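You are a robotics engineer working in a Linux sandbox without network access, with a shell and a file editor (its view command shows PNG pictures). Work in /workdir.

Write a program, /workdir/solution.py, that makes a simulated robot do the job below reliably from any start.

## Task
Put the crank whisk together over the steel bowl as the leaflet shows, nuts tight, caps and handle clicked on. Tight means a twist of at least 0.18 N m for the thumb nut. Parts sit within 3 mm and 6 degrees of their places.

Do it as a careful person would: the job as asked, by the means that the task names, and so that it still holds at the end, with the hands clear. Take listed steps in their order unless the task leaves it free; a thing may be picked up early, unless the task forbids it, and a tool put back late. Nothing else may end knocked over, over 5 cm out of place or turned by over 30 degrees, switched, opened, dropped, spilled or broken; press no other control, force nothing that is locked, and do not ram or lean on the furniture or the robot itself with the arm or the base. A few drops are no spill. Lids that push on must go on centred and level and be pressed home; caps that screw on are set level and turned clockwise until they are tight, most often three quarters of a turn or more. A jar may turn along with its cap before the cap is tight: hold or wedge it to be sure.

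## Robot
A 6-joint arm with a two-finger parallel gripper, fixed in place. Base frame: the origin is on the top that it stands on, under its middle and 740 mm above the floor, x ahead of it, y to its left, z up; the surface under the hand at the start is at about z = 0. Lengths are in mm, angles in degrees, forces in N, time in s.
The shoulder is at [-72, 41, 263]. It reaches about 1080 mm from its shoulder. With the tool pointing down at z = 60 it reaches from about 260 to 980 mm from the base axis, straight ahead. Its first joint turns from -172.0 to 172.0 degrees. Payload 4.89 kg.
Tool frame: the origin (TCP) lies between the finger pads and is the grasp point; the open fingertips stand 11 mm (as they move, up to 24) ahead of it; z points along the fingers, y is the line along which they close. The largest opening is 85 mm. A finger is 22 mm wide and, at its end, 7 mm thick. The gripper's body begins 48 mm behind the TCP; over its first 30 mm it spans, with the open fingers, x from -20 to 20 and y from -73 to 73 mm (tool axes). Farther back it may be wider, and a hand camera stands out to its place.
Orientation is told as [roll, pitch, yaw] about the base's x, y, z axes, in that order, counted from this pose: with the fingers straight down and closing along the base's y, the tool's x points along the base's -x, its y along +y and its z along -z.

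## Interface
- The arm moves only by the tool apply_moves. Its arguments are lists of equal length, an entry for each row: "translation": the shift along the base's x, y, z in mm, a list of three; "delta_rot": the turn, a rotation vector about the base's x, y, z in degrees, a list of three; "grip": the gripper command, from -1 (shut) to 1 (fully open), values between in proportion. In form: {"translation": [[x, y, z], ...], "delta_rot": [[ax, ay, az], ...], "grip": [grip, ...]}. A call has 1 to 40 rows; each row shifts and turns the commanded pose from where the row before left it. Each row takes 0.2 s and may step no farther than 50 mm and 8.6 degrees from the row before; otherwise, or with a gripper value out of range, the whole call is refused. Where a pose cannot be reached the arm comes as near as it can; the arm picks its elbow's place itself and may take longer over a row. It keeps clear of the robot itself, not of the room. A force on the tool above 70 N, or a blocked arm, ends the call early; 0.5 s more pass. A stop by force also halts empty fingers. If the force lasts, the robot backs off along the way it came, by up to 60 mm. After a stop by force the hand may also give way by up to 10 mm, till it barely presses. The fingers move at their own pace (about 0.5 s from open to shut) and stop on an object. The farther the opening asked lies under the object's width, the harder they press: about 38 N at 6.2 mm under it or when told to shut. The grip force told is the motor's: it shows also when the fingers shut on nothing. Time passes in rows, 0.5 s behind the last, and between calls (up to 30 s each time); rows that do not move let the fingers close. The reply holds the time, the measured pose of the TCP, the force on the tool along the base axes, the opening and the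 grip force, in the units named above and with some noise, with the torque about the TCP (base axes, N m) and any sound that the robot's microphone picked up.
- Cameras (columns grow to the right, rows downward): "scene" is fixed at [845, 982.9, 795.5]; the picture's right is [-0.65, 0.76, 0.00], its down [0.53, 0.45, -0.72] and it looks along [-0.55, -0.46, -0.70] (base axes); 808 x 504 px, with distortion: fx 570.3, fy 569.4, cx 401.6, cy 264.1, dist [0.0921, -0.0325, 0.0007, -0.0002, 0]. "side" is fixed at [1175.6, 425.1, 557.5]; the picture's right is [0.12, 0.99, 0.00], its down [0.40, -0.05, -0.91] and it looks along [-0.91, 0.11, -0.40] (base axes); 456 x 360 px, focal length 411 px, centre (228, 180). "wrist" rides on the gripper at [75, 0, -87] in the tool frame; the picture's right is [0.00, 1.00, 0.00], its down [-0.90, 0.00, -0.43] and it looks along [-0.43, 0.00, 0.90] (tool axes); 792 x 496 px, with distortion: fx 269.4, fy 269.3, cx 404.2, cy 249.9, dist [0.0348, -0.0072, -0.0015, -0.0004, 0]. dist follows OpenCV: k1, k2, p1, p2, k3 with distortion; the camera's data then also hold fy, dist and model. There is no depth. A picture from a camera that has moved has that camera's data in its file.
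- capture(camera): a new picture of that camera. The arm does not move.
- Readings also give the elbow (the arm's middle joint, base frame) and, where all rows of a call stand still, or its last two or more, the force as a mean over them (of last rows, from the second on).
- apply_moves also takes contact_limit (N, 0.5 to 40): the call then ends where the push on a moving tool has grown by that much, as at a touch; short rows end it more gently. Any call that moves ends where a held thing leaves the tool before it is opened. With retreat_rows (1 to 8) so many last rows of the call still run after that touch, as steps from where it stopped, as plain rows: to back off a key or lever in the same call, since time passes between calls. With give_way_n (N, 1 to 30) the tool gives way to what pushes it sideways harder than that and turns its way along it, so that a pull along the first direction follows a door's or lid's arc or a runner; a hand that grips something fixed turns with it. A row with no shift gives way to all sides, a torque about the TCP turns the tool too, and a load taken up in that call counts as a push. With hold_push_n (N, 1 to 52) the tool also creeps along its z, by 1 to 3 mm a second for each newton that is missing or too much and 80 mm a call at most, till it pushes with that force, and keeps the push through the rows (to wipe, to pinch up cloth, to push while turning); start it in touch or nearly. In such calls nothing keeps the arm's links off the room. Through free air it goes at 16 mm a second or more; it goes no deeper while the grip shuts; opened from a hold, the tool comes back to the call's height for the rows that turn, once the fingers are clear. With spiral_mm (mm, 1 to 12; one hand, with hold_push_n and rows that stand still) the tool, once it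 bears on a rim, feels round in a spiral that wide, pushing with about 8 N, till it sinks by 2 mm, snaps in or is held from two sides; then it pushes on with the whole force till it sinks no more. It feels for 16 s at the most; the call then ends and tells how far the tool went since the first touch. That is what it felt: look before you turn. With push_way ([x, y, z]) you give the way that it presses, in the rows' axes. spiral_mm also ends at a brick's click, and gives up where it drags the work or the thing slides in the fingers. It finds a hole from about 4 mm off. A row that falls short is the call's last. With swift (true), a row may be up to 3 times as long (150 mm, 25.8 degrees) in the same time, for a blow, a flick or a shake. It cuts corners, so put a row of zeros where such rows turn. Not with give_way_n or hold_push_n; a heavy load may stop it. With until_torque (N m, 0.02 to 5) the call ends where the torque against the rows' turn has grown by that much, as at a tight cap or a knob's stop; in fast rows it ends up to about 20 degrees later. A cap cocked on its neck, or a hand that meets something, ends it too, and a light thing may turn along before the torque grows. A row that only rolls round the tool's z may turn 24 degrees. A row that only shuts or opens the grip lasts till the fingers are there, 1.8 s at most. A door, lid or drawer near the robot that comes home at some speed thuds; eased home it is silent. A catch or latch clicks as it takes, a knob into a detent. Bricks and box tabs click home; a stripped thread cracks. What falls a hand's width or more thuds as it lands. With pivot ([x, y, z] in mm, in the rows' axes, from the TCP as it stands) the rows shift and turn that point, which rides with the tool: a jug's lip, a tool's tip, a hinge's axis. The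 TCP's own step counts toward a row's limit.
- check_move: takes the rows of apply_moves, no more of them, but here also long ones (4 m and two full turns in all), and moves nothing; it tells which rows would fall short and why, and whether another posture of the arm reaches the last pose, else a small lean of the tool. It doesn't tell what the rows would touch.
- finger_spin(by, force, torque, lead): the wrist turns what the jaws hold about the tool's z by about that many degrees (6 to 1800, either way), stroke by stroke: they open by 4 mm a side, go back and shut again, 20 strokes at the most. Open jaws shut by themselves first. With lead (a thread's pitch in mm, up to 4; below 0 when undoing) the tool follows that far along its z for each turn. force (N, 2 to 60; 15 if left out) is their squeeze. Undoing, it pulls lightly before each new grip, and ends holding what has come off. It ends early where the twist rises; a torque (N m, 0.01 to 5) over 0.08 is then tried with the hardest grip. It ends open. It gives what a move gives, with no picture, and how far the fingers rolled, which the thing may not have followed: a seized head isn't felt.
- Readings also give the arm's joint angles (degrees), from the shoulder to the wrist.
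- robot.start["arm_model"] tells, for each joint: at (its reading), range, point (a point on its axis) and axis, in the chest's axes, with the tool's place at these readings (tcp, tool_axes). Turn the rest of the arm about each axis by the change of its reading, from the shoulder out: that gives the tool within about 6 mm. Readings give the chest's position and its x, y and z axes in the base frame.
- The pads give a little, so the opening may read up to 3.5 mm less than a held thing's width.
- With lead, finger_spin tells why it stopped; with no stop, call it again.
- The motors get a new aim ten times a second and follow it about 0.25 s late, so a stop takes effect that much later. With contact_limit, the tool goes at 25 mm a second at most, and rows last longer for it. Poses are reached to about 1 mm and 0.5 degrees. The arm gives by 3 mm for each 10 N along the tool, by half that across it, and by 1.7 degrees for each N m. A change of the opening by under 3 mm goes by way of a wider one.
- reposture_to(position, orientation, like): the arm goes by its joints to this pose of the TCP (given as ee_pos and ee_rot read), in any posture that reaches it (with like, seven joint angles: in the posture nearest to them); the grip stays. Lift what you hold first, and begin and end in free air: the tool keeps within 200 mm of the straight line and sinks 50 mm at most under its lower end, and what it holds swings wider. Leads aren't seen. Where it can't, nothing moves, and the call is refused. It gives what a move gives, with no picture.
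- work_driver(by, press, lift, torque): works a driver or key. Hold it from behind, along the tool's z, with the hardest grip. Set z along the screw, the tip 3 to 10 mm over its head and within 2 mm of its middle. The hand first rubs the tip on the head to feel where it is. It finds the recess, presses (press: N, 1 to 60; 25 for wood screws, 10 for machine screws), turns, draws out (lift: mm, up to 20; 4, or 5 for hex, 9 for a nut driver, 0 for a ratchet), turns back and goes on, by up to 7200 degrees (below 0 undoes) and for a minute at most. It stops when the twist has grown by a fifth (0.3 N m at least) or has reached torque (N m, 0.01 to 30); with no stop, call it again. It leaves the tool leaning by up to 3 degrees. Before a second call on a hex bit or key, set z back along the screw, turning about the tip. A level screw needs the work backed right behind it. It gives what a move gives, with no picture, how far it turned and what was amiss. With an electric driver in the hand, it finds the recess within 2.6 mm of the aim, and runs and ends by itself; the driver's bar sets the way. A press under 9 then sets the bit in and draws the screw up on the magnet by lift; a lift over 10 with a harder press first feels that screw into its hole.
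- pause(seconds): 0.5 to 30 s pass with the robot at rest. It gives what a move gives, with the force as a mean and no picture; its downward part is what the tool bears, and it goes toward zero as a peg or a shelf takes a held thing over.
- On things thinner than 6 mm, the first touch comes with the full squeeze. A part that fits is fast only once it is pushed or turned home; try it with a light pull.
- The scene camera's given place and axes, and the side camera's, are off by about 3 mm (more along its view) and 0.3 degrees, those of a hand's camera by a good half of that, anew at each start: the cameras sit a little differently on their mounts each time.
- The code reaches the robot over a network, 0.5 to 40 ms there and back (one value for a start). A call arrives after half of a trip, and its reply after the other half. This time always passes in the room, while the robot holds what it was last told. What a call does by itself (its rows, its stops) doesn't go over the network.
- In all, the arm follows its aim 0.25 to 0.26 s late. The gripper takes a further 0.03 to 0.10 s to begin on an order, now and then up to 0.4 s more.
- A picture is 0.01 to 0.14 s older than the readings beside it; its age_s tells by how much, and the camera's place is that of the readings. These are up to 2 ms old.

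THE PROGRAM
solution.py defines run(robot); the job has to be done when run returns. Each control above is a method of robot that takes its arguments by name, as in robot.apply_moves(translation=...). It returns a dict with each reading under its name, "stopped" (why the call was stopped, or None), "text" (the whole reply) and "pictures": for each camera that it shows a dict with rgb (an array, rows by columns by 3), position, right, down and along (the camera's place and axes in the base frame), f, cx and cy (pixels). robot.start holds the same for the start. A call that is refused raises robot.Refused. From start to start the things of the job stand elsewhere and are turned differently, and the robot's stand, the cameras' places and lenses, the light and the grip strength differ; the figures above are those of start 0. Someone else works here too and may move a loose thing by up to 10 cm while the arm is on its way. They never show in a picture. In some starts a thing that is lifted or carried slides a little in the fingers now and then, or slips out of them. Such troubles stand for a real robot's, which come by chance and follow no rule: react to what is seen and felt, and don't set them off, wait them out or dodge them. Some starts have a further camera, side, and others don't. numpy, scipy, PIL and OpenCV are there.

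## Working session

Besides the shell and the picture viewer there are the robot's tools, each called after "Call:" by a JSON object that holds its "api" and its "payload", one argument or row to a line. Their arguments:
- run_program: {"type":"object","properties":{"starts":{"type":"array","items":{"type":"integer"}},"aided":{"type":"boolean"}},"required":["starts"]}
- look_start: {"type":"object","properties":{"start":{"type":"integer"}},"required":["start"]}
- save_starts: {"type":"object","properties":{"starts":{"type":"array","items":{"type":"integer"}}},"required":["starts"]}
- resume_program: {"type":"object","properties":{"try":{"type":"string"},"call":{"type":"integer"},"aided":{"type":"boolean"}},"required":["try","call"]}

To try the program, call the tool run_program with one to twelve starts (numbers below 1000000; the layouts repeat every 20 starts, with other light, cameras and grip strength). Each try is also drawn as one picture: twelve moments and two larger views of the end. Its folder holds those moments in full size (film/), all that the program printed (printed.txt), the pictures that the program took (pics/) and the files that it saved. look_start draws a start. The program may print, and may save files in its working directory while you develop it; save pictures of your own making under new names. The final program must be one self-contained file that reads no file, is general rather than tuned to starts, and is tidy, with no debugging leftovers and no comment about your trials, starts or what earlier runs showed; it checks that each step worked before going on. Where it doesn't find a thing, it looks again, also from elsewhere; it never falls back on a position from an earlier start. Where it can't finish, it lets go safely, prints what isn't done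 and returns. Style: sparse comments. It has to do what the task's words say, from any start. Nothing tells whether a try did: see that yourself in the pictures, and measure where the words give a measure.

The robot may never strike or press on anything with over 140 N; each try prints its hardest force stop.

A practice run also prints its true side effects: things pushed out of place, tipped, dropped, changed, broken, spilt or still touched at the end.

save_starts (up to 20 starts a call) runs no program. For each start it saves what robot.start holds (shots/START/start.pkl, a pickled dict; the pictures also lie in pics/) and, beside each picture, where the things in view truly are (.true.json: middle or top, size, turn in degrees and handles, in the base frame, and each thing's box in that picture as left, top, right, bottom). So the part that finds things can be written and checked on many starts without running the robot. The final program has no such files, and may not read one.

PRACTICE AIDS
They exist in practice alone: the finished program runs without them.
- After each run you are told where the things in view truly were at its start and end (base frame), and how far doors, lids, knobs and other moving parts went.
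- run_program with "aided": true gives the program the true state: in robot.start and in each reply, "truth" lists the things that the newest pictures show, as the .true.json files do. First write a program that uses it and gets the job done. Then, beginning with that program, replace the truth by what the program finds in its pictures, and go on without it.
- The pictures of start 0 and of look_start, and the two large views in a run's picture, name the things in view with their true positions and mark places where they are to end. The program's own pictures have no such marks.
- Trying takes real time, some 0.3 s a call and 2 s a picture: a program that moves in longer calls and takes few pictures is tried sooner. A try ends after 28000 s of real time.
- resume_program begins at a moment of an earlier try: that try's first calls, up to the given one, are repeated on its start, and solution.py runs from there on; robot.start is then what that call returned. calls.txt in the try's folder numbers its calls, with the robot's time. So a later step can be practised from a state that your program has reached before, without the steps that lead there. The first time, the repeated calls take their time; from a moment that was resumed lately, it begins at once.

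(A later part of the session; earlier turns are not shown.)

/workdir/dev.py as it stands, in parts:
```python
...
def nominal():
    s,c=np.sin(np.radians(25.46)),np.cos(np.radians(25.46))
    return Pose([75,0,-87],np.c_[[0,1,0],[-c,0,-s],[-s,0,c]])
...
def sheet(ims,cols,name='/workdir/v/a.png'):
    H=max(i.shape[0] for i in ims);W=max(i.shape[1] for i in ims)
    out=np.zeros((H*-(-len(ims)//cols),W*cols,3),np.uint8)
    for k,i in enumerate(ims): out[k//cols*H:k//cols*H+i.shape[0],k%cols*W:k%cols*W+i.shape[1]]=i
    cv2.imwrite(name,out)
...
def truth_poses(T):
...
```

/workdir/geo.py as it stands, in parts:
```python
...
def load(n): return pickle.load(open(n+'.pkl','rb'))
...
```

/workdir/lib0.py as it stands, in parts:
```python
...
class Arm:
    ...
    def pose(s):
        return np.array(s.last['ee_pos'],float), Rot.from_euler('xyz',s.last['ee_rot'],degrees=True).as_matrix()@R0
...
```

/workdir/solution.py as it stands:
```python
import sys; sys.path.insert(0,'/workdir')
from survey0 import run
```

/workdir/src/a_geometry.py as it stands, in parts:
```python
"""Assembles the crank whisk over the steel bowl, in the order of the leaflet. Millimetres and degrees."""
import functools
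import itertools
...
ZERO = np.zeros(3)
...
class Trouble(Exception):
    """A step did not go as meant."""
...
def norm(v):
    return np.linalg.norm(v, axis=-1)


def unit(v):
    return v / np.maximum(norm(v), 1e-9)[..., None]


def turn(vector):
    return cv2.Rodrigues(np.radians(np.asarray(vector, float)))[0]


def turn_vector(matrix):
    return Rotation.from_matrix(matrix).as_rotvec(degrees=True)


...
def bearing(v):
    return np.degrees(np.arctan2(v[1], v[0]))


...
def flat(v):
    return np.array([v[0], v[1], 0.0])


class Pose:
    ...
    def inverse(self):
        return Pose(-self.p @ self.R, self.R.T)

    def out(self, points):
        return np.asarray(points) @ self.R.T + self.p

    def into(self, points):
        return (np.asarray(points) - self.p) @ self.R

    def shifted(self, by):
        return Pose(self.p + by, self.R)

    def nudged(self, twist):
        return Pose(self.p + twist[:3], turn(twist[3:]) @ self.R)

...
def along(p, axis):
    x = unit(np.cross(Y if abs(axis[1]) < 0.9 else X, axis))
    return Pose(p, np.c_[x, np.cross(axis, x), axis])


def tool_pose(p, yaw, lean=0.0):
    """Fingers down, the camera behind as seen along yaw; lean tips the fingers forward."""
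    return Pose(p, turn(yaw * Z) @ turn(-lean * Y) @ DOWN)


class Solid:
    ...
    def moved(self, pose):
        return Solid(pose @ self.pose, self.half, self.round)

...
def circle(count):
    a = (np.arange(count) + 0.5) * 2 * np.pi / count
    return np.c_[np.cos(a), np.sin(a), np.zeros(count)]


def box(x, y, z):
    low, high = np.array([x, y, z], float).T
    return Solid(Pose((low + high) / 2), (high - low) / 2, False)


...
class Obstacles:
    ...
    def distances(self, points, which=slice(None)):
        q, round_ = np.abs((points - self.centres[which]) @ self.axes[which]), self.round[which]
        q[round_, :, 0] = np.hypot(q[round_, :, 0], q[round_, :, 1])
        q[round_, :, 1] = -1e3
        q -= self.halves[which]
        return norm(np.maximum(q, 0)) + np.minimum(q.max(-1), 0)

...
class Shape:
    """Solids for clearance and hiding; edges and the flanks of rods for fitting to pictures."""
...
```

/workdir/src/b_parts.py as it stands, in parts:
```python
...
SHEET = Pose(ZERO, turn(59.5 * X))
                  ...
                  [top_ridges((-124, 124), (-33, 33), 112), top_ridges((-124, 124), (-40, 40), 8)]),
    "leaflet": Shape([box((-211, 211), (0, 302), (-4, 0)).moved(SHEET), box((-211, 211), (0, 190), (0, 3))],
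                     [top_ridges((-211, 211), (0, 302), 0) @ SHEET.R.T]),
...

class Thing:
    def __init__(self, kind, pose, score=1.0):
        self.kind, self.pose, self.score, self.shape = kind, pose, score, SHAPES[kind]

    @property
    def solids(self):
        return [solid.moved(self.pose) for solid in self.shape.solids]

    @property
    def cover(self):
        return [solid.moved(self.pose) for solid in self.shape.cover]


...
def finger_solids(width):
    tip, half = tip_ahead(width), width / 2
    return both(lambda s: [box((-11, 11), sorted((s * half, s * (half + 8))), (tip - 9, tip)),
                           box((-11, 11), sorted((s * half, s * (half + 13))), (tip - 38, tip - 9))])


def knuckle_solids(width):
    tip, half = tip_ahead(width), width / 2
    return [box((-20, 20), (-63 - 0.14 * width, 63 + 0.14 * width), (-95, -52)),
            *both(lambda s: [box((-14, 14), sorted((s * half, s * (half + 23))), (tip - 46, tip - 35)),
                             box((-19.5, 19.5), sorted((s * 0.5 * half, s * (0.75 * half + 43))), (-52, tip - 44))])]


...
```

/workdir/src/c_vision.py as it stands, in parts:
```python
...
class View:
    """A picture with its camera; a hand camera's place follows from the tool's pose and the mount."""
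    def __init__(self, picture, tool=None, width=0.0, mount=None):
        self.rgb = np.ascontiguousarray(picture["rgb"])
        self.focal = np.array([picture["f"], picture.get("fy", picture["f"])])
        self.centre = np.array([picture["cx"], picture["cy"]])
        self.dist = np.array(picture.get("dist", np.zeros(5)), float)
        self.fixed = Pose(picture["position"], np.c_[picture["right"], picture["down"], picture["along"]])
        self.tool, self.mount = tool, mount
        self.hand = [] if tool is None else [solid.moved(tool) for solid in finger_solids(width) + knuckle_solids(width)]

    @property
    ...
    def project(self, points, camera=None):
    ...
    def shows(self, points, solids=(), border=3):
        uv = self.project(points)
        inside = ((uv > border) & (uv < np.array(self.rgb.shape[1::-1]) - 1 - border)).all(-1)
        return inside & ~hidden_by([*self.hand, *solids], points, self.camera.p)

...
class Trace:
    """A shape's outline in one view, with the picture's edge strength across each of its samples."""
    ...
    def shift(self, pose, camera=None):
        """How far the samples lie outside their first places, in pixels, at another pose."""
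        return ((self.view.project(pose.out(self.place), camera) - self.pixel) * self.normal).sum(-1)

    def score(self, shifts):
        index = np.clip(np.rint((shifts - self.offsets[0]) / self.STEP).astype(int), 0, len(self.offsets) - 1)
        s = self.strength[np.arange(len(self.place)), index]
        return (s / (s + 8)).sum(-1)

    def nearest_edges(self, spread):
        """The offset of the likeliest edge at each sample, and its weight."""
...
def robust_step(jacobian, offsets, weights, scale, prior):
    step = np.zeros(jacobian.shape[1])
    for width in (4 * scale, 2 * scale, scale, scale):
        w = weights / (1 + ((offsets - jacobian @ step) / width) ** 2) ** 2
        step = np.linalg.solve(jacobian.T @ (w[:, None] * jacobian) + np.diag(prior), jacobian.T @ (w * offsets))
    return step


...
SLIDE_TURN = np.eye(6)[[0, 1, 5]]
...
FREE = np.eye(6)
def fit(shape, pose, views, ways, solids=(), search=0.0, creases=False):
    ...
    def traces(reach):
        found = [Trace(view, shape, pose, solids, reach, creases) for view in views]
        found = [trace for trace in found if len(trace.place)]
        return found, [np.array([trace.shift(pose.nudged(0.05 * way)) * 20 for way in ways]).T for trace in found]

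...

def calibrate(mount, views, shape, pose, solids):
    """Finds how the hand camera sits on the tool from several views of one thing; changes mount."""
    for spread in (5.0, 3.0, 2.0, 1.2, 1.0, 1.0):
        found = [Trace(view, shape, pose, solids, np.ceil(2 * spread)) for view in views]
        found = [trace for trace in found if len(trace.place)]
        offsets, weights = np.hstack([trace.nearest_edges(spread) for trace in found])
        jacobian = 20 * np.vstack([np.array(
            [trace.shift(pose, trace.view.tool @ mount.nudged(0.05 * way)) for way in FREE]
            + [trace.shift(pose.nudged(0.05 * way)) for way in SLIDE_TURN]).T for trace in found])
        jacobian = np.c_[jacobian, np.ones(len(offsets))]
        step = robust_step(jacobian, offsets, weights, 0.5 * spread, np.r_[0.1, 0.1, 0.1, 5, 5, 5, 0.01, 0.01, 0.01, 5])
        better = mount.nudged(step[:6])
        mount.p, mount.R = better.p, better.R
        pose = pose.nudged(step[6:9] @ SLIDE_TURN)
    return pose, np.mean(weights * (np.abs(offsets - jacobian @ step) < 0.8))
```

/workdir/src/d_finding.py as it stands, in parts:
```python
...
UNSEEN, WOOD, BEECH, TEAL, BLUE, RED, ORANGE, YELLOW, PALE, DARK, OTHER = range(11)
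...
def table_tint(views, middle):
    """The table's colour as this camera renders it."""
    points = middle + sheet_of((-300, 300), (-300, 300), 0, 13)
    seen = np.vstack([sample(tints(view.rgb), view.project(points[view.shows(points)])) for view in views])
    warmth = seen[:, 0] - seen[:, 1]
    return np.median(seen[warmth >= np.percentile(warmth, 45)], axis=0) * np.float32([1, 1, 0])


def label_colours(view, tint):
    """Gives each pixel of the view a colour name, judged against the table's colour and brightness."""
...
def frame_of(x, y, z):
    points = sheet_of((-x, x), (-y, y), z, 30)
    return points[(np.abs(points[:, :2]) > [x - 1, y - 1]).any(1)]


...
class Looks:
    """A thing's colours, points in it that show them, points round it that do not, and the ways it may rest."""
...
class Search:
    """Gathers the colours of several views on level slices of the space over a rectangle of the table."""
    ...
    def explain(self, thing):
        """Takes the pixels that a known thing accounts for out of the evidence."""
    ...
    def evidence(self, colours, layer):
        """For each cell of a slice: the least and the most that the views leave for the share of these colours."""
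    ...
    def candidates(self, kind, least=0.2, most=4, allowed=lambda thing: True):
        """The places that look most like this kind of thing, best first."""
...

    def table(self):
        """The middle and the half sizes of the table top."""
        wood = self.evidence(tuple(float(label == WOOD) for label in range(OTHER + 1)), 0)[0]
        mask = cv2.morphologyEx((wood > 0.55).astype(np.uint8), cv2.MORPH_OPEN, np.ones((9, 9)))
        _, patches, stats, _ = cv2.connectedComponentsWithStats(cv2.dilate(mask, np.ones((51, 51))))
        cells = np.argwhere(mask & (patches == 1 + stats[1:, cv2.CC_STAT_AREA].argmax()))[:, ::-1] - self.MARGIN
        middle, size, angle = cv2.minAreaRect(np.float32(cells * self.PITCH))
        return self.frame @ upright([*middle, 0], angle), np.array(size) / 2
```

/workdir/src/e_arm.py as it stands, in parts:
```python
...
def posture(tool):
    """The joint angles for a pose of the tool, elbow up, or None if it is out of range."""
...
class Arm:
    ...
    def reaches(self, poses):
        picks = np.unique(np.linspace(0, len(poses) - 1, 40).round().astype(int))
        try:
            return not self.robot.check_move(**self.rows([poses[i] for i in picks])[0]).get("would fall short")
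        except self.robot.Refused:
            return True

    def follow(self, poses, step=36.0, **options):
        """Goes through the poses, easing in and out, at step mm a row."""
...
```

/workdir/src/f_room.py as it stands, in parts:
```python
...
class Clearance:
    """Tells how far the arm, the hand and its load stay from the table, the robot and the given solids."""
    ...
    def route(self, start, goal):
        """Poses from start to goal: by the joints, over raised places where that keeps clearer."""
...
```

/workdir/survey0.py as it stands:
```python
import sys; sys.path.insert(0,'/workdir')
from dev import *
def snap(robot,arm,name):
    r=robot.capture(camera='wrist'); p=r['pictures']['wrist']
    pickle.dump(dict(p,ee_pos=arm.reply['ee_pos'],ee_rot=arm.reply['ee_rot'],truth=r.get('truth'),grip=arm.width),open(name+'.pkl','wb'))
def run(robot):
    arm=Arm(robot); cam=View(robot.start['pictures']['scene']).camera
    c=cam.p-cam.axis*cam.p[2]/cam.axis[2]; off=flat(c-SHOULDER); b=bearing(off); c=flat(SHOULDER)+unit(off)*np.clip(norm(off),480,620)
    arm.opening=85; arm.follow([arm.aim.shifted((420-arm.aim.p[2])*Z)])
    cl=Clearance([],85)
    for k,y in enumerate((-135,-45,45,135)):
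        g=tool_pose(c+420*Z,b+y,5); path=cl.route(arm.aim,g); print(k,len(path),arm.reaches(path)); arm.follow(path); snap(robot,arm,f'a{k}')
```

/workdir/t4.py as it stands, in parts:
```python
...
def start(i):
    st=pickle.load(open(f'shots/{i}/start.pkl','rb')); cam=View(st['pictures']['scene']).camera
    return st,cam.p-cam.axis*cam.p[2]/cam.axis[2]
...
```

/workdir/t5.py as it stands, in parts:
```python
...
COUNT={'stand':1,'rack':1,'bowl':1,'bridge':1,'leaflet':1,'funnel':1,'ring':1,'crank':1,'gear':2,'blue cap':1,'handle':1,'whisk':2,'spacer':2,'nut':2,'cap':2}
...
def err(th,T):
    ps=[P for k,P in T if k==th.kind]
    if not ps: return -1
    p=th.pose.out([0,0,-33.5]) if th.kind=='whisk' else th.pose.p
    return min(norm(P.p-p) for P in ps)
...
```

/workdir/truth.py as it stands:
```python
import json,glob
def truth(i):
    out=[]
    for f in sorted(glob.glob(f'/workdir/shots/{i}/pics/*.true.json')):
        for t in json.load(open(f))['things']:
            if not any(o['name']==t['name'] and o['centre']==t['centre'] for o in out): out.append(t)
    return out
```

```bash
cd /workdir; python - <<'E'
p='/workdir/src/b_parts.py'; s=open(p).read()
a=s.index('    "leaflet": Shape('); b=s.index('}\n\n\nclass Thing')
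s=s[:a]+'''    "leaflet": Shape([box((-218, 218), (0, 308), (-10, 8)).moved(SHEET), box((-218, 218), (0, 195), (0, 3))]),
'''+s[b:]
open(p,'w').write(s)

p='/workdir/src/c_vision.py'; s=open(p).read()
s=s.replace('''        self.tool, self.mount = tool, mount
        self.hand = [] if tool is None else [solid.moved(tool) for solid in finger_solids(width) + knuckle_solids(width)]
''','''        self.tool, self.mount, self.width, self.labels = tool, mount, width, None

    @property
    def hand(self):
        return [] if self.tool is None else [solid.moved(self.tool) for solid in finger_solids(self.width) + knuckle_solids(self.width)]
''')
a=s.index('def calibrate(')
s=s[:a]+'''def calibrate(mount, views, things):
    """Finds how the hand camera sits on the tool from several views of upright things; changes mount and their poses."""
    for spread in (4.0, 3.0, 2.0, 1.2, 1.0, 1.0):
        blocks, edges = [], []
        for index, thing in enumerate(things):
            others = [solid for other in things if other is not thing for solid in other.cover]
            for trace in (Trace(view, thing.shape, thing.pose, others, np.ceil(2 * spread)) for view in views):
                if len(trace.place):
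                    block = np.zeros((len(trace.place), 6 + 4 * len(things)))
                    block[:, :6] = 20 * np.array([trace.shift(thing.pose, trace.view.tool @ mount.nudged(0.05 * way)) for way in FREE]).T
                    block[:, 6 + 4 * index:10 + 4 * index] = np.c_[trace.slopes(thing.pose, SLIDE_TURN), np.ones(len(block))]
                    blocks.append(block)
                    edges.append(trace.nearest_edges(spread))
        step = robust_step(np.vstack(blocks), *np.hstack(edges), 0.5 * spread, np.r_[0.1, 0.1, 0.1, 5, 5, 5, [0.02, 0.02, 0.02, 5] * len(things)])
        better = mount.nudged(step[:6])
        mount.p, mount.R = better.p, better.R
        for thing, own in zip(things, step[6:].reshape(-1, 4)):
            thing.pose = thing.pose.nudged(own[:3] @ SLIDE_TURN)
'''
s=s.replace('''    def score(self, shifts):''','''    def slopes(self, pose, ways):
        return 20 * np.array([self.shift(pose.nudged(0.05 * way)) for way in ways]).T

    def score(self, shifts):''')
s=s.replace("return found, [np.array([trace.shift(pose.nudged(0.05 * way)) * 20 for way in ways]).T for trace in found]","return found, [trace.slopes(pose, ways) for trace in found]")
open(p,'w').write(s)

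p='/workdir/src/a_geometry.py'; s=open(p).read()
s=s.replace("import functools","import copy\nimport functools")
open(p,'w').write(s)

p='/workdir/src/d_finding.py'; s=open(p).read()
s=s.replace('''        wood = self.evidence(tuple(float(label == WOOD) for label in range(OTHER + 1)), 0)[0]
        mask = cv2.morphologyEx((wood > 0.55)''','''        mask = cv2.morphologyEx((self.wood(0) > 0.55)''')
s=s.replace("stats[1:, cv2.CC_STAT_AREA].argmax()))[:, ::-1] - self.MARGIN","stats[1:, cv2.CC_STAT_AREA].argmax()))[:, ::-1]")
s=s.replace('''    def table(self):''','''    def wood(self, layer):
        share = self.evidence(tuple(float(label == WOOD) for label in range(OTHER + 1)), layer)[0]
        return share[self.MARGIN:-self.MARGIN, self.MARGIN:-self.MARGIN]

    def doubtful(self):
        """Places that are not seen to be bare table."""
        cells = np.argwhere(cv2.blur(self.wood(1), (3, 3))[12:-12, 12:-12] < 0.5)[:, ::-1] + 12
        cells = np.unique(cells // 8, axis=0) * 8 + 3.5
        return self.frame.out(np.c_[cells * self.PITCH, np.full(len(cells), 10)])

    def table(self):''')
open(p,'w').write(s)
E
cat > src/g_scene.py <<'E'


# ---------------------------------------------------------------- knowing the table

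LARGE = ("stand", "rack", "bowl", "bridge", "leaflet")
STOCK = [*LARGE, "funnel", "ring", "crank", "blue cap", "handle", *2 * ["gear", "whisk", "spacer", "nut", "cap"]]


class Scene:
    """Where the things are, and the looking that keeps this true."""

    def __init__(self, robot, arm):
        self.robot, self.arm = robot, arm
        self.lens = View(robot.start["pictures"]["wrist"], arm.tool, 85.0)
        self.mount = self.lens.mount = arm.tool.inverse() @ self.lens.fixed
        self.things, self.walls, self.tint, self.table, self.half = [], [], None, None, None

    def all(self, kind):
        return [thing for thing in self.things if thing.kind == kind]

    def solids(self, *without):
        return self.walls + [solid for thing in self.things if thing not in without for solid in thing.solids]

    def cover(self, *without):
        return [MOUNT_PLATE, *[solid for thing in self.things if thing not in without for solid in thing.cover]]

    def picture(self):
        view = View(self.robot.capture(camera="wrist")["pictures"]["wrist"], self.arm.tool, self.arm.width, self.mount)
        return view if self.tint is None else label_colours(view, self.tint)

    def travel(self, goal):
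        """Takes the empty hand to a pose; tells whether there was a way."""
        path = Clearance(self.solids(), self.arm.opening).route(self.arm.aim, goal)
        if path is None or not self.arm.reaches(path):
            return False
        self.arm.follow(path)
        return True

    def vantage(self, point, yaw, lean, distance):
        tool = tool_pose(ZERO, yaw, lean)
        camera = tool @ self.mount
        return tool.shifted(point - camera.p - distance * (turn(10 * camera.R[:, 0]) @ camera.axis))

    def inspect(self, points, centres, distance, most):
        """Pictures that between them show the points from near by and from different sides."""
        options = [self.vantage(centre, yaw, lean, distance) for centre in centres for yaw in range(0, 360, 45) for lean in (0, 25)]
        options = [tool for tool in options if posture(tool) is not None]
        cover, sights, worth = self.cover(), [], []
        for tool in options:
            self.lens.tool = tool
            offset = points - self.lens.camera.p
            sights.append(unit(offset))
            worth.append(self.lens.shows(points, cover, 25) * np.minimum(distance / norm(offset), 1) ** 2)
        sights, worth, views = np.array(sights), np.array(worth), []
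        clearance = Clearance(self.solids(), 85)
        self.arm.opening = 85
        while len(views) < most and worth.any():
            now = posture(self.arm.aim)
            trips = [0 if now is None else np.abs(posture(tool) - now).max() for tool in options]
            best = np.argmax(worth.sum(1) / (1 + np.array(trips) / 600))
            if clearance.along([options[best]]) > 15 and self.travel(options[best]):
                views.append(self.picture())
                worth *= 1 - worth[best] * (0.4 + 0.6 * np.exp(((sights * sights[best]).sum(-1) - 1) / 0.1))
            worth[best] = 0
        return views

    def overview(self):
        """High pictures round the place that the scene camera looks at."""
        camera = View(self.robot.start["pictures"]["scene"]).camera
        middle = camera.p - camera.axis * camera.p[2] / camera.axis[2]
        offset = flat(middle - SHOULDER)
        over = flat(SHOULDER) + unit(offset) * np.clip(norm(offset), 480, 620) + 420 * Z
        self.arm.opening = 85
        self.arm.follow([self.arm.aim.shifted(max(420 - self.arm.aim.p[2], 0) * Z)])
        views = [self.picture() for yaw in (-135, -45, 45, 135) if self.travel(tool_pose(over, bearing(offset) + yaw, 5))]
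        if not views:
            raise Trouble("no way to a place to look from")
        self.tint = table_tint(views, middle)
        views = [label_colours(view, self.tint) for view in views]
        for name in {"scene", "side"} & set(self.robot.start["pictures"]):
            view = View(self.robot.capture(camera=name)["pictures"][name])
            views.append(label_colours(view, table_tint([view], middle)))
        self.table, self.half = Search(views, Pose(middle), (950, 950)).table()
        return views

    def raise_walls(self):
        """The room's walls stand at the table's edges behind the leaflet and behind the bowl."""
        self.walls = []
        for thing in self.all("leaflet") + self.all("bowl"):
            place = self.table.into(thing.pose.p)[:2]
            axis = np.argmin(self.half - np.abs(place)) if not self.walls else 1 - axis
            spans = [(-1500, 1500), (-1500, 1500), (-100, 1500)]
            spans[axis] = sorted(np.sign(place[axis]) * (self.half[axis] + np.array([-30, 300])))
            self.walls.append(box(*spans).moved(self.table))
E
cat > survey1.py <<'E'
import sys; sys.path.insert(0,'/workdir')
from dev import *
import time
def run(robot):
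    arm=Arm(robot); sc=Scene(robot,arm); t=time.process_time()
    V=sc.overview(); S=Search(V,sc.table,sc.half)
    for k in LARGE: c=S.candidates(k,most=1)[0]; S.explain(c); sc.things.append(c)
    sc.raise_walls(); print('A',time.process_time()-t)
    P=S.doubtful(); L=sc.all('leaflet')[0].pose
    P=P[Obstacles([MOUNT_PLATE]+sc.solids()+[box((-218,218),(0,200),(0,30)).moved(L)]).distances(P).min(0)>8]
    C=np.unique(np.round(P/[130,130,10]),axis=0)*[130,130,10]; print(len(P),len(C))
    B=sc.inspect(P,C,340,9); print('B',time.process_time()-t)
    br=sc.all('bridge')[0].pose
    K=sc.inspect(br.out(frame_of(60,29,12)),[br.out([0,0,12])],205,4); print('K',time.process_time()-t)
    pickle.dump(dict(V=[v.__dict__ for v in V],B=[v.__dict__ for v in B],K=[v.__dict__ for v in K],P=P,table=sc.table,half=sc.half,things=[(t.kind,t.pose) for t in sc.things],mount=sc.mount),open('sv.pkl','wb'))
E
echo "from survey1 import run" > solution.py; python -c "import dev"
```

```text
(no output)
```

Call:
{"api": "run_program", "payload": {
  "starts": [0,7]
}}

```text
start 0: the program crashed; ended at 0 s after 0 calls; force stops 0; side effects: none; picture: runs/019_start0/film.png
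truly, at the start (base frame, mm): whisk stand middle [121.0, 401.0, 79.0], turned 154.0 degrees; bowl ring middle [-64.0, 214.0, 6.0], turned 73.0 degrees; footed steel bowl middle [-244.0, 371.0, 52.0], turned 45.0 degrees; gear bridge middle [-39.0, 614.0, 37.0], turned -137.0 degrees; spacer middle [373.0, 611.0, 20.0], turned -81.0 degrees; wire whisk middle [290.0, 931.0, 64.0], turned 105.0 degrees; small gear middle [468.0, 806.0, 9.0], turned -117.0 degrees; spacer middle [229.0, 706.0, 20.0], turned -165.0 degrees; wire whisk middle [279.0, 566.0, 22.0], turned -30.0 degrees; small gear middle [225.0, 968.0, 9.0], turned 141.0 degrees; crank gear middle [123.0, 908.0, 32.0], turned 35.0 degrees; sugar funnel middle [233.0, 877.0, 116.0], turned 45.0 degrees; thumb nut middle [427.0, 398.0, 8.0], turned 140.0 degrees; spindle cap middle [267.0, 761.0, 7.0], turned -104.0 degrees; thumb nut middle [198.0, 609.0, 8.0], turned 144.0 degrees; spindle cap middle [272.0, 629.0, 7.0], turned 9.0 degrees
truly, at the end (base frame, mm): whisk stand middle [121.0, 401.0, 79.0], turned 154.0 degrees; bowl ring middle [-64.0, 214.0, 6.0], turned 73.0 degrees; footed steel bowl middle [-244.0, 371.0, 52.0], turned 45.0 degrees; gear bridge middle [-39.0, 614.0, 37.0], turned -137.0 degrees; spacer middle [373.0, 611.0, 20.0], turned -81.0 degrees; wire whisk middle [290.0, 931.0, 64.0], turned 105.0 degrees; small gear middle [468.0, 806.0, 9.0], turned -117.0 degrees; spacer middle [229.0, 706.0, 20.0], turned -165.0 degrees; wire whisk middle [279.0, 566.0, 22.0], turned -30.0 degrees; small gear middle [225.0, 968.0, 9.0], turned 141.0 degrees; crank gear middle [123.0, 908.0, 32.0], turned 35.0 degrees; sugar funnel middle [233.0, 877.0, 116.0], turned 45.0 degrees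; thumb nut middle [427.0, 398.0, 8.0], turned 140.0 degrees; spindle cap middle [267.0, 761.0, 7.0], turned -104.0 degrees; thumb nut middle [198.0, 609.0, 8.0], turned 144.0 degrees; spindle cap middle [272.0, 629.0, 7.0], turned 9.0 degrees
Traceback (most recent call last):
  File "solution.py", line 1, in <module>
    from survey1 import run
ModuleNotFoundError: No module named 'survey1'

start 7: the program crashed; ended at 0 s after 0 calls; force stops 0; side effects: none; picture: runs/019_start7/film.png
truly, at the start (base frame, mm): whisk stand middle [475.0, -142.0, 79.0], turned -45.0 degrees; bowl ring middle [221.0, -21.0, 6.0], turned -70.0 degrees; footed steel bowl middle [334.0, 196.0, 52.0], turned -44.0 degrees; gear bridge middle [579.0, -11.0, 37.0], turned -51.0 degrees; spacer middle [830.0, -159.0, 20.0], turned 58.0 degrees; wire whisk middle [982.0, -312.0, 22.0], turned 41.0 degrees; small gear middle [556.0, -602.0, 9.0], turned -154.0 degrees; spacer middle [782.0, -504.0, 20.0], turned 29.0 degrees; wire whisk middle [906.0, -243.0, 25.0], turned 160.0 degrees; small gear middle [554.0, -397.0, 9.0], turned 113.0 degrees; crank gear middle [705.0, -274.0, 32.0], turned -45.0 degrees; sugar funnel middle [859.0, -302.0, 116.0], turned -46.0 degrees; thumb nut middle [698.0, -435.0, 8.0], turned -171.0 degrees; spindle cap middle [672.0, -626.0, 7.0], turned 71.0 degrees; thumb nut middle [472.0, -306.0, 8.0], turned 31.0 degrees; spindle cap middle [799.0, -364.0, 7.0], turned 179.0 degrees
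truly, at the end (base frame, mm): whisk stand middle [475.0, -142.0, 79.0], turned -45.0 degrees; bowl ring middle [221.0, -21.0, 6.0], turned -70.0 degrees; footed steel bowl middle [334.0, 196.0, 52.0], turned -44.0 degrees; gear bridge middle [579.0, -11.0, 37.0], turned -51.0 degrees; spacer middle [830.0, -159.0, 20.0], turned 58.0 degrees; wire whisk middle [982.0, -312.0, 22.0], turned 41.0 degrees; small gear middle [556.0, -602.0, 9.0], turned -154.0 degrees; spacer middle [782.0, -504.0, 20.0], turned 29.0 degrees; wire whisk middle [906.0, -243.0, 25.0], turned 160.0 degrees; small gear middle [554.0, -397.0, 9.0], turned 113.0 degrees; crank gear middle [705.0, -274.0, 32.0], turned -45.0 degrees; sugar funnel middle [859.0, -302.0, 116.0], turned -46.0 degrees; thumb nut middle [698.0, -435.0, 8.0], turned -171.0 degrees; spindle cap middle [672.0, -626.0, 7.0], turned 71.0 degrees; thumb nut middle [472.0, -306.0, 8.0], turned 31.0 degrees; spindle cap middle [799.0, -364.0, 7.0], turned 179.0 degrees
Traceback (most recent call last):
  File "solution.py", line 1, in <module>
    from survey1 import run
ModuleNotFoundError: No module named 'survey1'
```

```bash
cd /workdir; printf "import sys; sys.path.insert(0,'/workdir')\nfrom survey1 import run\n" > solution.py
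```

```text
(no output)
```

Call:
{"api": "run_program", "payload": {
  "starts": [0]
}}

```text
start 0: the program ran to its end; ended at 77 s after 54 calls; force stops 0; side effects: none; picture: runs/020_start0/film.png
truly, at the start (base frame, mm): whisk stand middle [121.0, 401.0, 79.0], turned 154.0 degrees; bowl ring middle [-64.0, 214.0, 6.0], turned 73.0 degrees; footed steel bowl middle [-244.0, 371.0, 52.0], turned 45.0 degrees; gear bridge middle [-39.0, 614.0, 37.0], turned -137.0 degrees; spacer middle [373.0, 611.0, 20.0], turned -81.0 degrees; wire whisk middle [290.0, 931.0, 64.0], turned 105.0 degrees; small gear middle [468.0, 806.0, 9.0], turned -117.0 degrees; spacer middle [229.0, 706.0, 20.0], turned -165.0 degrees; wire whisk middle [279.0, 566.0, 22.0], turned -30.0 degrees; small gear middle [225.0, 968.0, 9.0], turned 141.0 degrees; crank gear middle [123.0, 908.0, 32.0], turned 35.0 degrees; sugar funnel middle [233.0, 877.0, 116.0], turned 45.0 degrees; thumb nut middle [427.0, 398.0, 8.0], turned 140.0 degrees; spindle cap middle [267.0, 761.0, 7.0], turned -104.0 degrees; thumb nut middle [198.0, 609.0, 8.0], turned 144.0 degrees; spindle cap middle [272.0, 629.0, 7.0], turned 9.0 degrees
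truly, at the end (base frame, mm): whisk stand middle [121.0, 401.0, 79.0], turned 154.0 degrees; bowl ring middle [-64.0, 214.0, 6.0], turned 73.0 degrees; footed steel bowl middle [-244.0, 371.0, 52.0], turned 45.0 degrees; gear bridge middle [-39.0, 614.0, 37.0], turned -137.0 degrees; spacer middle [373.0, 611.0, 20.0], turned -81.0 degrees; wire whisk middle [290.0, 931.0, 64.0], turned 105.0 degrees; small gear middle [468.0, 806.0, 9.0], turned -117.0 degrees; spacer middle [229.0, 706.0, 20.0], turned -165.0 degrees; wire whisk middle [279.0, 566.0, 22.0], turned -30.0 degrees; small gear middle [225.0, 968.0, 9.0], turned 141.0 degrees; crank gear middle [123.0, 908.0, 32.0], turned 35.0 degrees; sugar funnel middle [233.0, 877.0, 116.0], turned 45.0 degrees; thumb nut middle [427.0, 398.0, 8.0], turned 140.0 degrees; spindle cap middle [267.0, 761.0, 7.0], turned -104.0 degrees; thumb nut middle [198.0, 609.0, 8.0], turned 144.0 degrees; spindle cap middle [272.0, 629.0, 7.0], turned 9.0 degrees
A 4.009684667
292 47
B 15.033416114000001
K 16.243345895
```

```bash
cd /workdir; cat >> dev.py <<'E'
def loadsv(d):
    D=pickle.load(open(d+'/sv.pkl','rb'))
    for k in 'VBK':
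        out=[]
        for x in D[k]: v=View.__new__(View); v.__dict__.update(x); out.append(v)
        D[k]=out
    return D
E
python - <<'E'
from dev import *
D=loadsv('runs/020_start0')
ims=[cv2.resize(v.rgb[...,::-1],None,fx=.5,fy=.5,interpolation=cv2.INTER_AREA) for v in D['B']+D['K']]
im=D['V'][4].rgb[...,::-1].copy()
for q in D['V'][4].project(D['P']): cv2.circle(im,tuple(q.astype(int).tolist()),3,(255,0,255),-1)
ims.append(cv2.resize(im,(396,248),interpolation=cv2.INTER_AREA))
sheet(ims,4)
E
```

```text
(no output)
```

View /workdir/v/a.png

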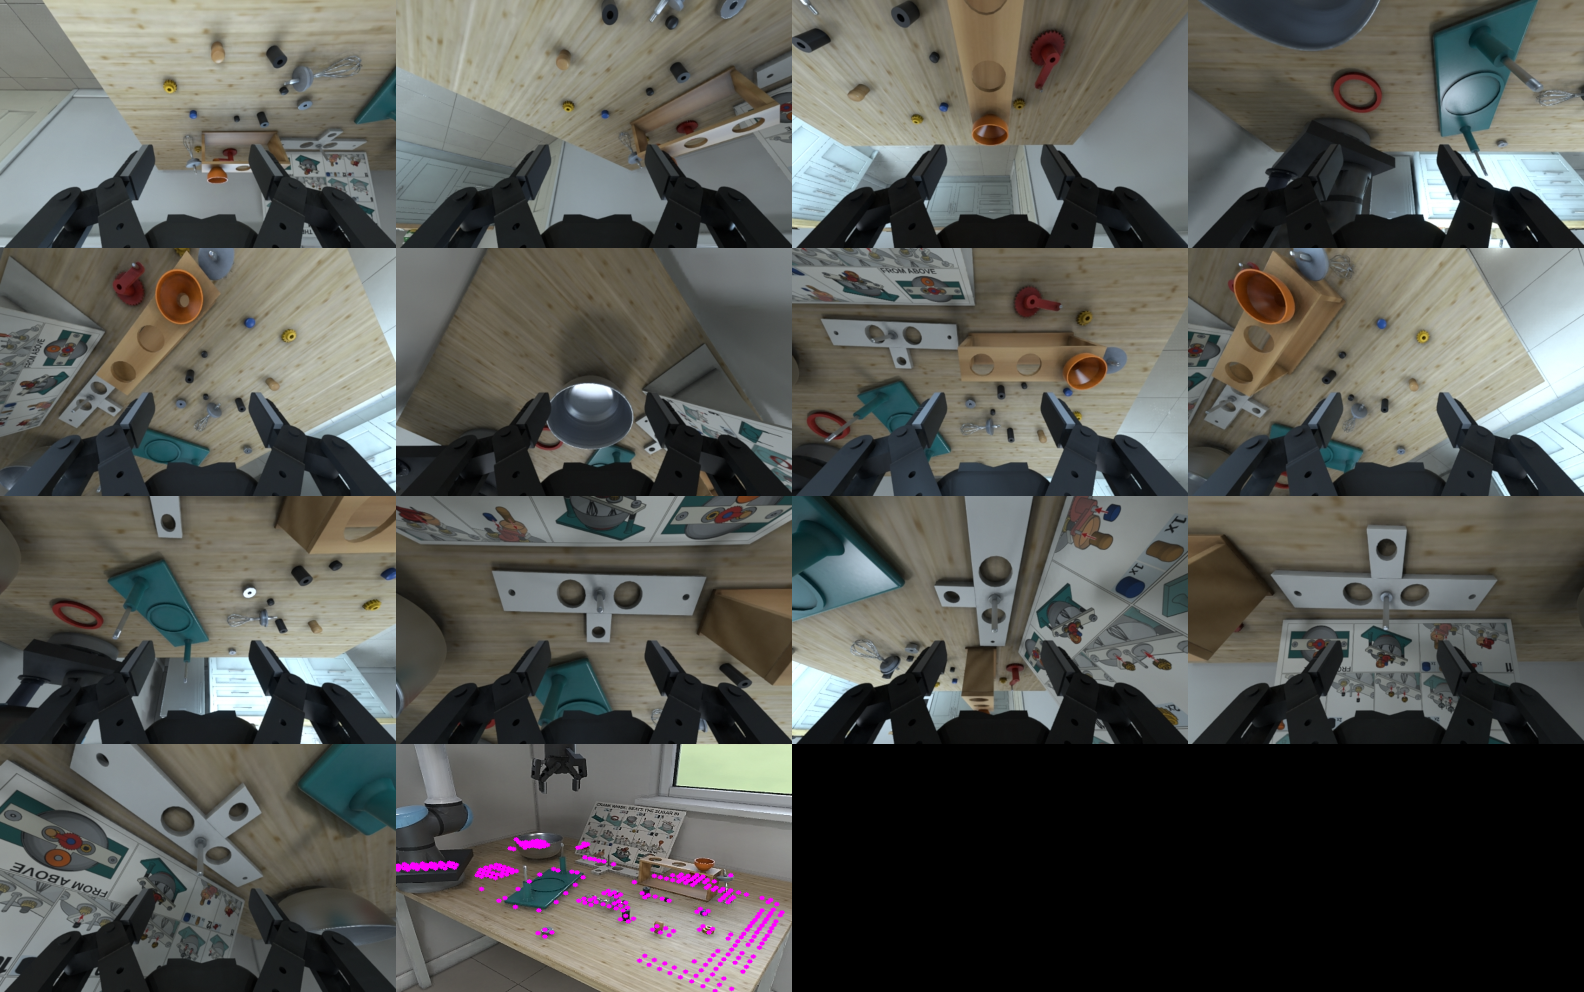

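```bash
cd /workdir; cat > t7.py <<'E'
from dev import *
from truth import truth
from t5 import err,COUNT
import time
d=sys.argv[1]; i=int(d.split('start')[1])%20
D=loadsv(d); T=truth_poses(truth(i)); mount=D['mount']; print('given',mount.p,turn_vector(mount.R@nominal().R.T))
things=[Thing(k,p) for k,p in D['things']]; W=D['V'][:4]+D['B']+D['K']
t0=time.process_time()
use=[t for t in things if t.kind in('stand','bridge')]
for t in use: t.pose,m=fit(t.shape,t.pose,W,SLIDE_TURN,[s for o in things if o is not t for s in o.cover],search=8); print(t.kind,t.pose.p,t.pose.yaw,m)
print(time.process_time()-t0)
calibrate(mount,W,use); print('cal',mount.p,turn_vector(mount.R@nominal().R.T),time.process_time()-t0)
for t in use:
  print(t.kind,t.pose.p,t.pose.yaw,[P.p for k,P in T if k==t.kind])
  for v in D['K']:
    p,m=fit(t.shape,t.pose,[v],SLIDE_TURN); print('   ',(p.p-t.pose.p)@v.tool.R,round(p.yaw-t.pose.yaw,2),round(m,2))
t0=time.process_time()
S=Search(D['V']+D['B']+D['K'],D['table'],D['half'],things); out=[]
for k,n in list(COUNT.items())[5:]:
    for j in range(n):
        C=S.candidates(k,0.15,2)
        if not C: out.append(f'{k}:-'); break
        S.explain(C[0]); e=err(C[0],T)
        out.append(f'{k}:{C[0].score:.2f}'+(f'/{e:.0f}' if e>=0 else '')+(f'({C[1].score:.2f})' if len(C)>1 and j==n-1 else '')+('!!!' if e>15 else ''))
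print(i,f'{time.process_time()-t0:.0f}s',' '.join(out))
E
python t7.py runs/020_start0
```

```text
given [ 76.4  -0.3 -86.8] [-0.07 -0.   -0.02]
stand [118.74 401.71   0.  ] 153.5164654924231 0.4380636505983077
bridge [-59.22 635.27   0.  ] -136.09459697590546 0.34145324439333463
4.009897735999999
cal [ 73.98   0.55 -87.57] [-0.03 -0.07  0.05] 8.495223848
stand [120.68 400.58   0.  ] 153.47438208588432 [array([121., 401.,   0.])]
    [0. 0. 0.] 0.0 0.0
    [-0.65 -2.    0.31] -0.1 0.78
    [0. 0. 0.] 0.0 0.0
    [ 0.67 -1.21 -0.31] 0.16 0.75
bridge [-57.59 634.34   0.  ] -136.61337162019632 [array([-57.75, 634.11,   0.  ])]
    [ 0.12 -0.01 -0.  ] 0.04 0.97
    [ 0.02  0.02 -0.01] -0.01 0.95
    [ 0.27  0.12 -0.13] -0.05 0.96
    [ 0.04 -0.02 -0.02] 0.05 0.96
0 10s funnel:0.62/3(0.29) ring:0.92/5 crank:0.72/3(0.26) gear:0.92/2 gear:0.77/3 blue cap:0.91 handle:0.75(0.20) whisk:0.56/6 whisk:0.42/168(0.39)!!! spacer:0.74/1 spacer:0.36/90(0.27)!!! nut:0.80/2 nut:0.69/2(0.39) cap:0.21/138!!! cap:0.19/321(0.16)!!!
```

```bash
cd /workdir; cat > t8.py <<'E'
from dev import *
from truth import truth
from t5 import err,COUNT
import time
d=sys.argv[1]; i=int(d.split('start')[1])%20
D=loadsv(d); T=truth_poses(truth(i)); mount=D['mount']; mount.p=np.array([73.98,.55,-87.57]); mount.R=turn([-0.03,-0.07,0.05])@nominal().R
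things=[Thing(k,p) for k,p in D['things']]; W=D['V'][:4]+D['B']+D['K']
S=Search(D['V']+D['B']+D['K'],D['table'],D['half'],things)
LOOKS['whisk'].colours=Looks({PALE:1,DARK:.6},[[ZERO]],[[ZERO]]).colours
for k in ('funnel','ring','crank','gear','gear','handle','blue cap','spacer','nut','cap'):
    for c in S.candidates(k,.55,2): print(k,round(c.score,2),round(err(c,T)),end='; '); S.explain(c)
print()
for c in S.candidates('whisk',.2,6):
    t0=time.process_time()
    vs=sorted([v for v in W if v.shows(c.pose.p[None])[0]],key=lambda v:norm(v.camera.p-c.pose.p))[:5]
    p,m=fit(c.shape,c.pose,vs,np.eye(6)[:5] if c.pose.tilt<45 else np.r_[SHIFT,np.c_[np.zeros((2,3)),c.pose.R[:,:2].T]],[s for t in S.known for s in t.cover],search=5)
    print(round(c.score,2),c.pose.p,round(c.pose.tilt),round(err(c,T)),'->',p.p,round(p.tilt),round(err(Thing('whisk',p),T),1),round(m,2),round(time.process_time()-t0,1))
E
python t8.py runs/020_start0
```

```text
funnel 0.62 3; ring 0.92 5; crank 0.72 3; gear 0.92 2; gear 0.77 3; handle 0.75 -1; blue cap 0.91 -1; spacer 0.73 2; spacer 0.71 2; nut 0.8 2; nut 0.69 2; cap 0.91 2; cap 0.86 2; 
0.55 [297.75 597.39  24.6 ] 85 4 -> [296.69 594.83  25.67] 84 0.7 0.65 0.5
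0.34 [280.81 930.33  94.08] 20 3 -> [280.82 928.35  95.81] 15 1.3 0.54 0.5
0.29 [251.53 524.97  24.6 ] 85 17 -> [250.5  528.08  24.87] 85 15.3 0.28 0.4
0.28 [192.22 849.17 112.  ] 0 128 -> [192.4  846.2  113.39] 9 129.4 0.14 0.4
0.28 [ 28.84 517.21  24.6 ] 85 281 -> [ 28.51 511.42  24.39] 86 283.1 0.05 0.6
0.27 [ 60.8  494.08  24.6 ] 85 249 -> [ 64.49 491.84  26.15] 82 246.5 0.08 0.7
```

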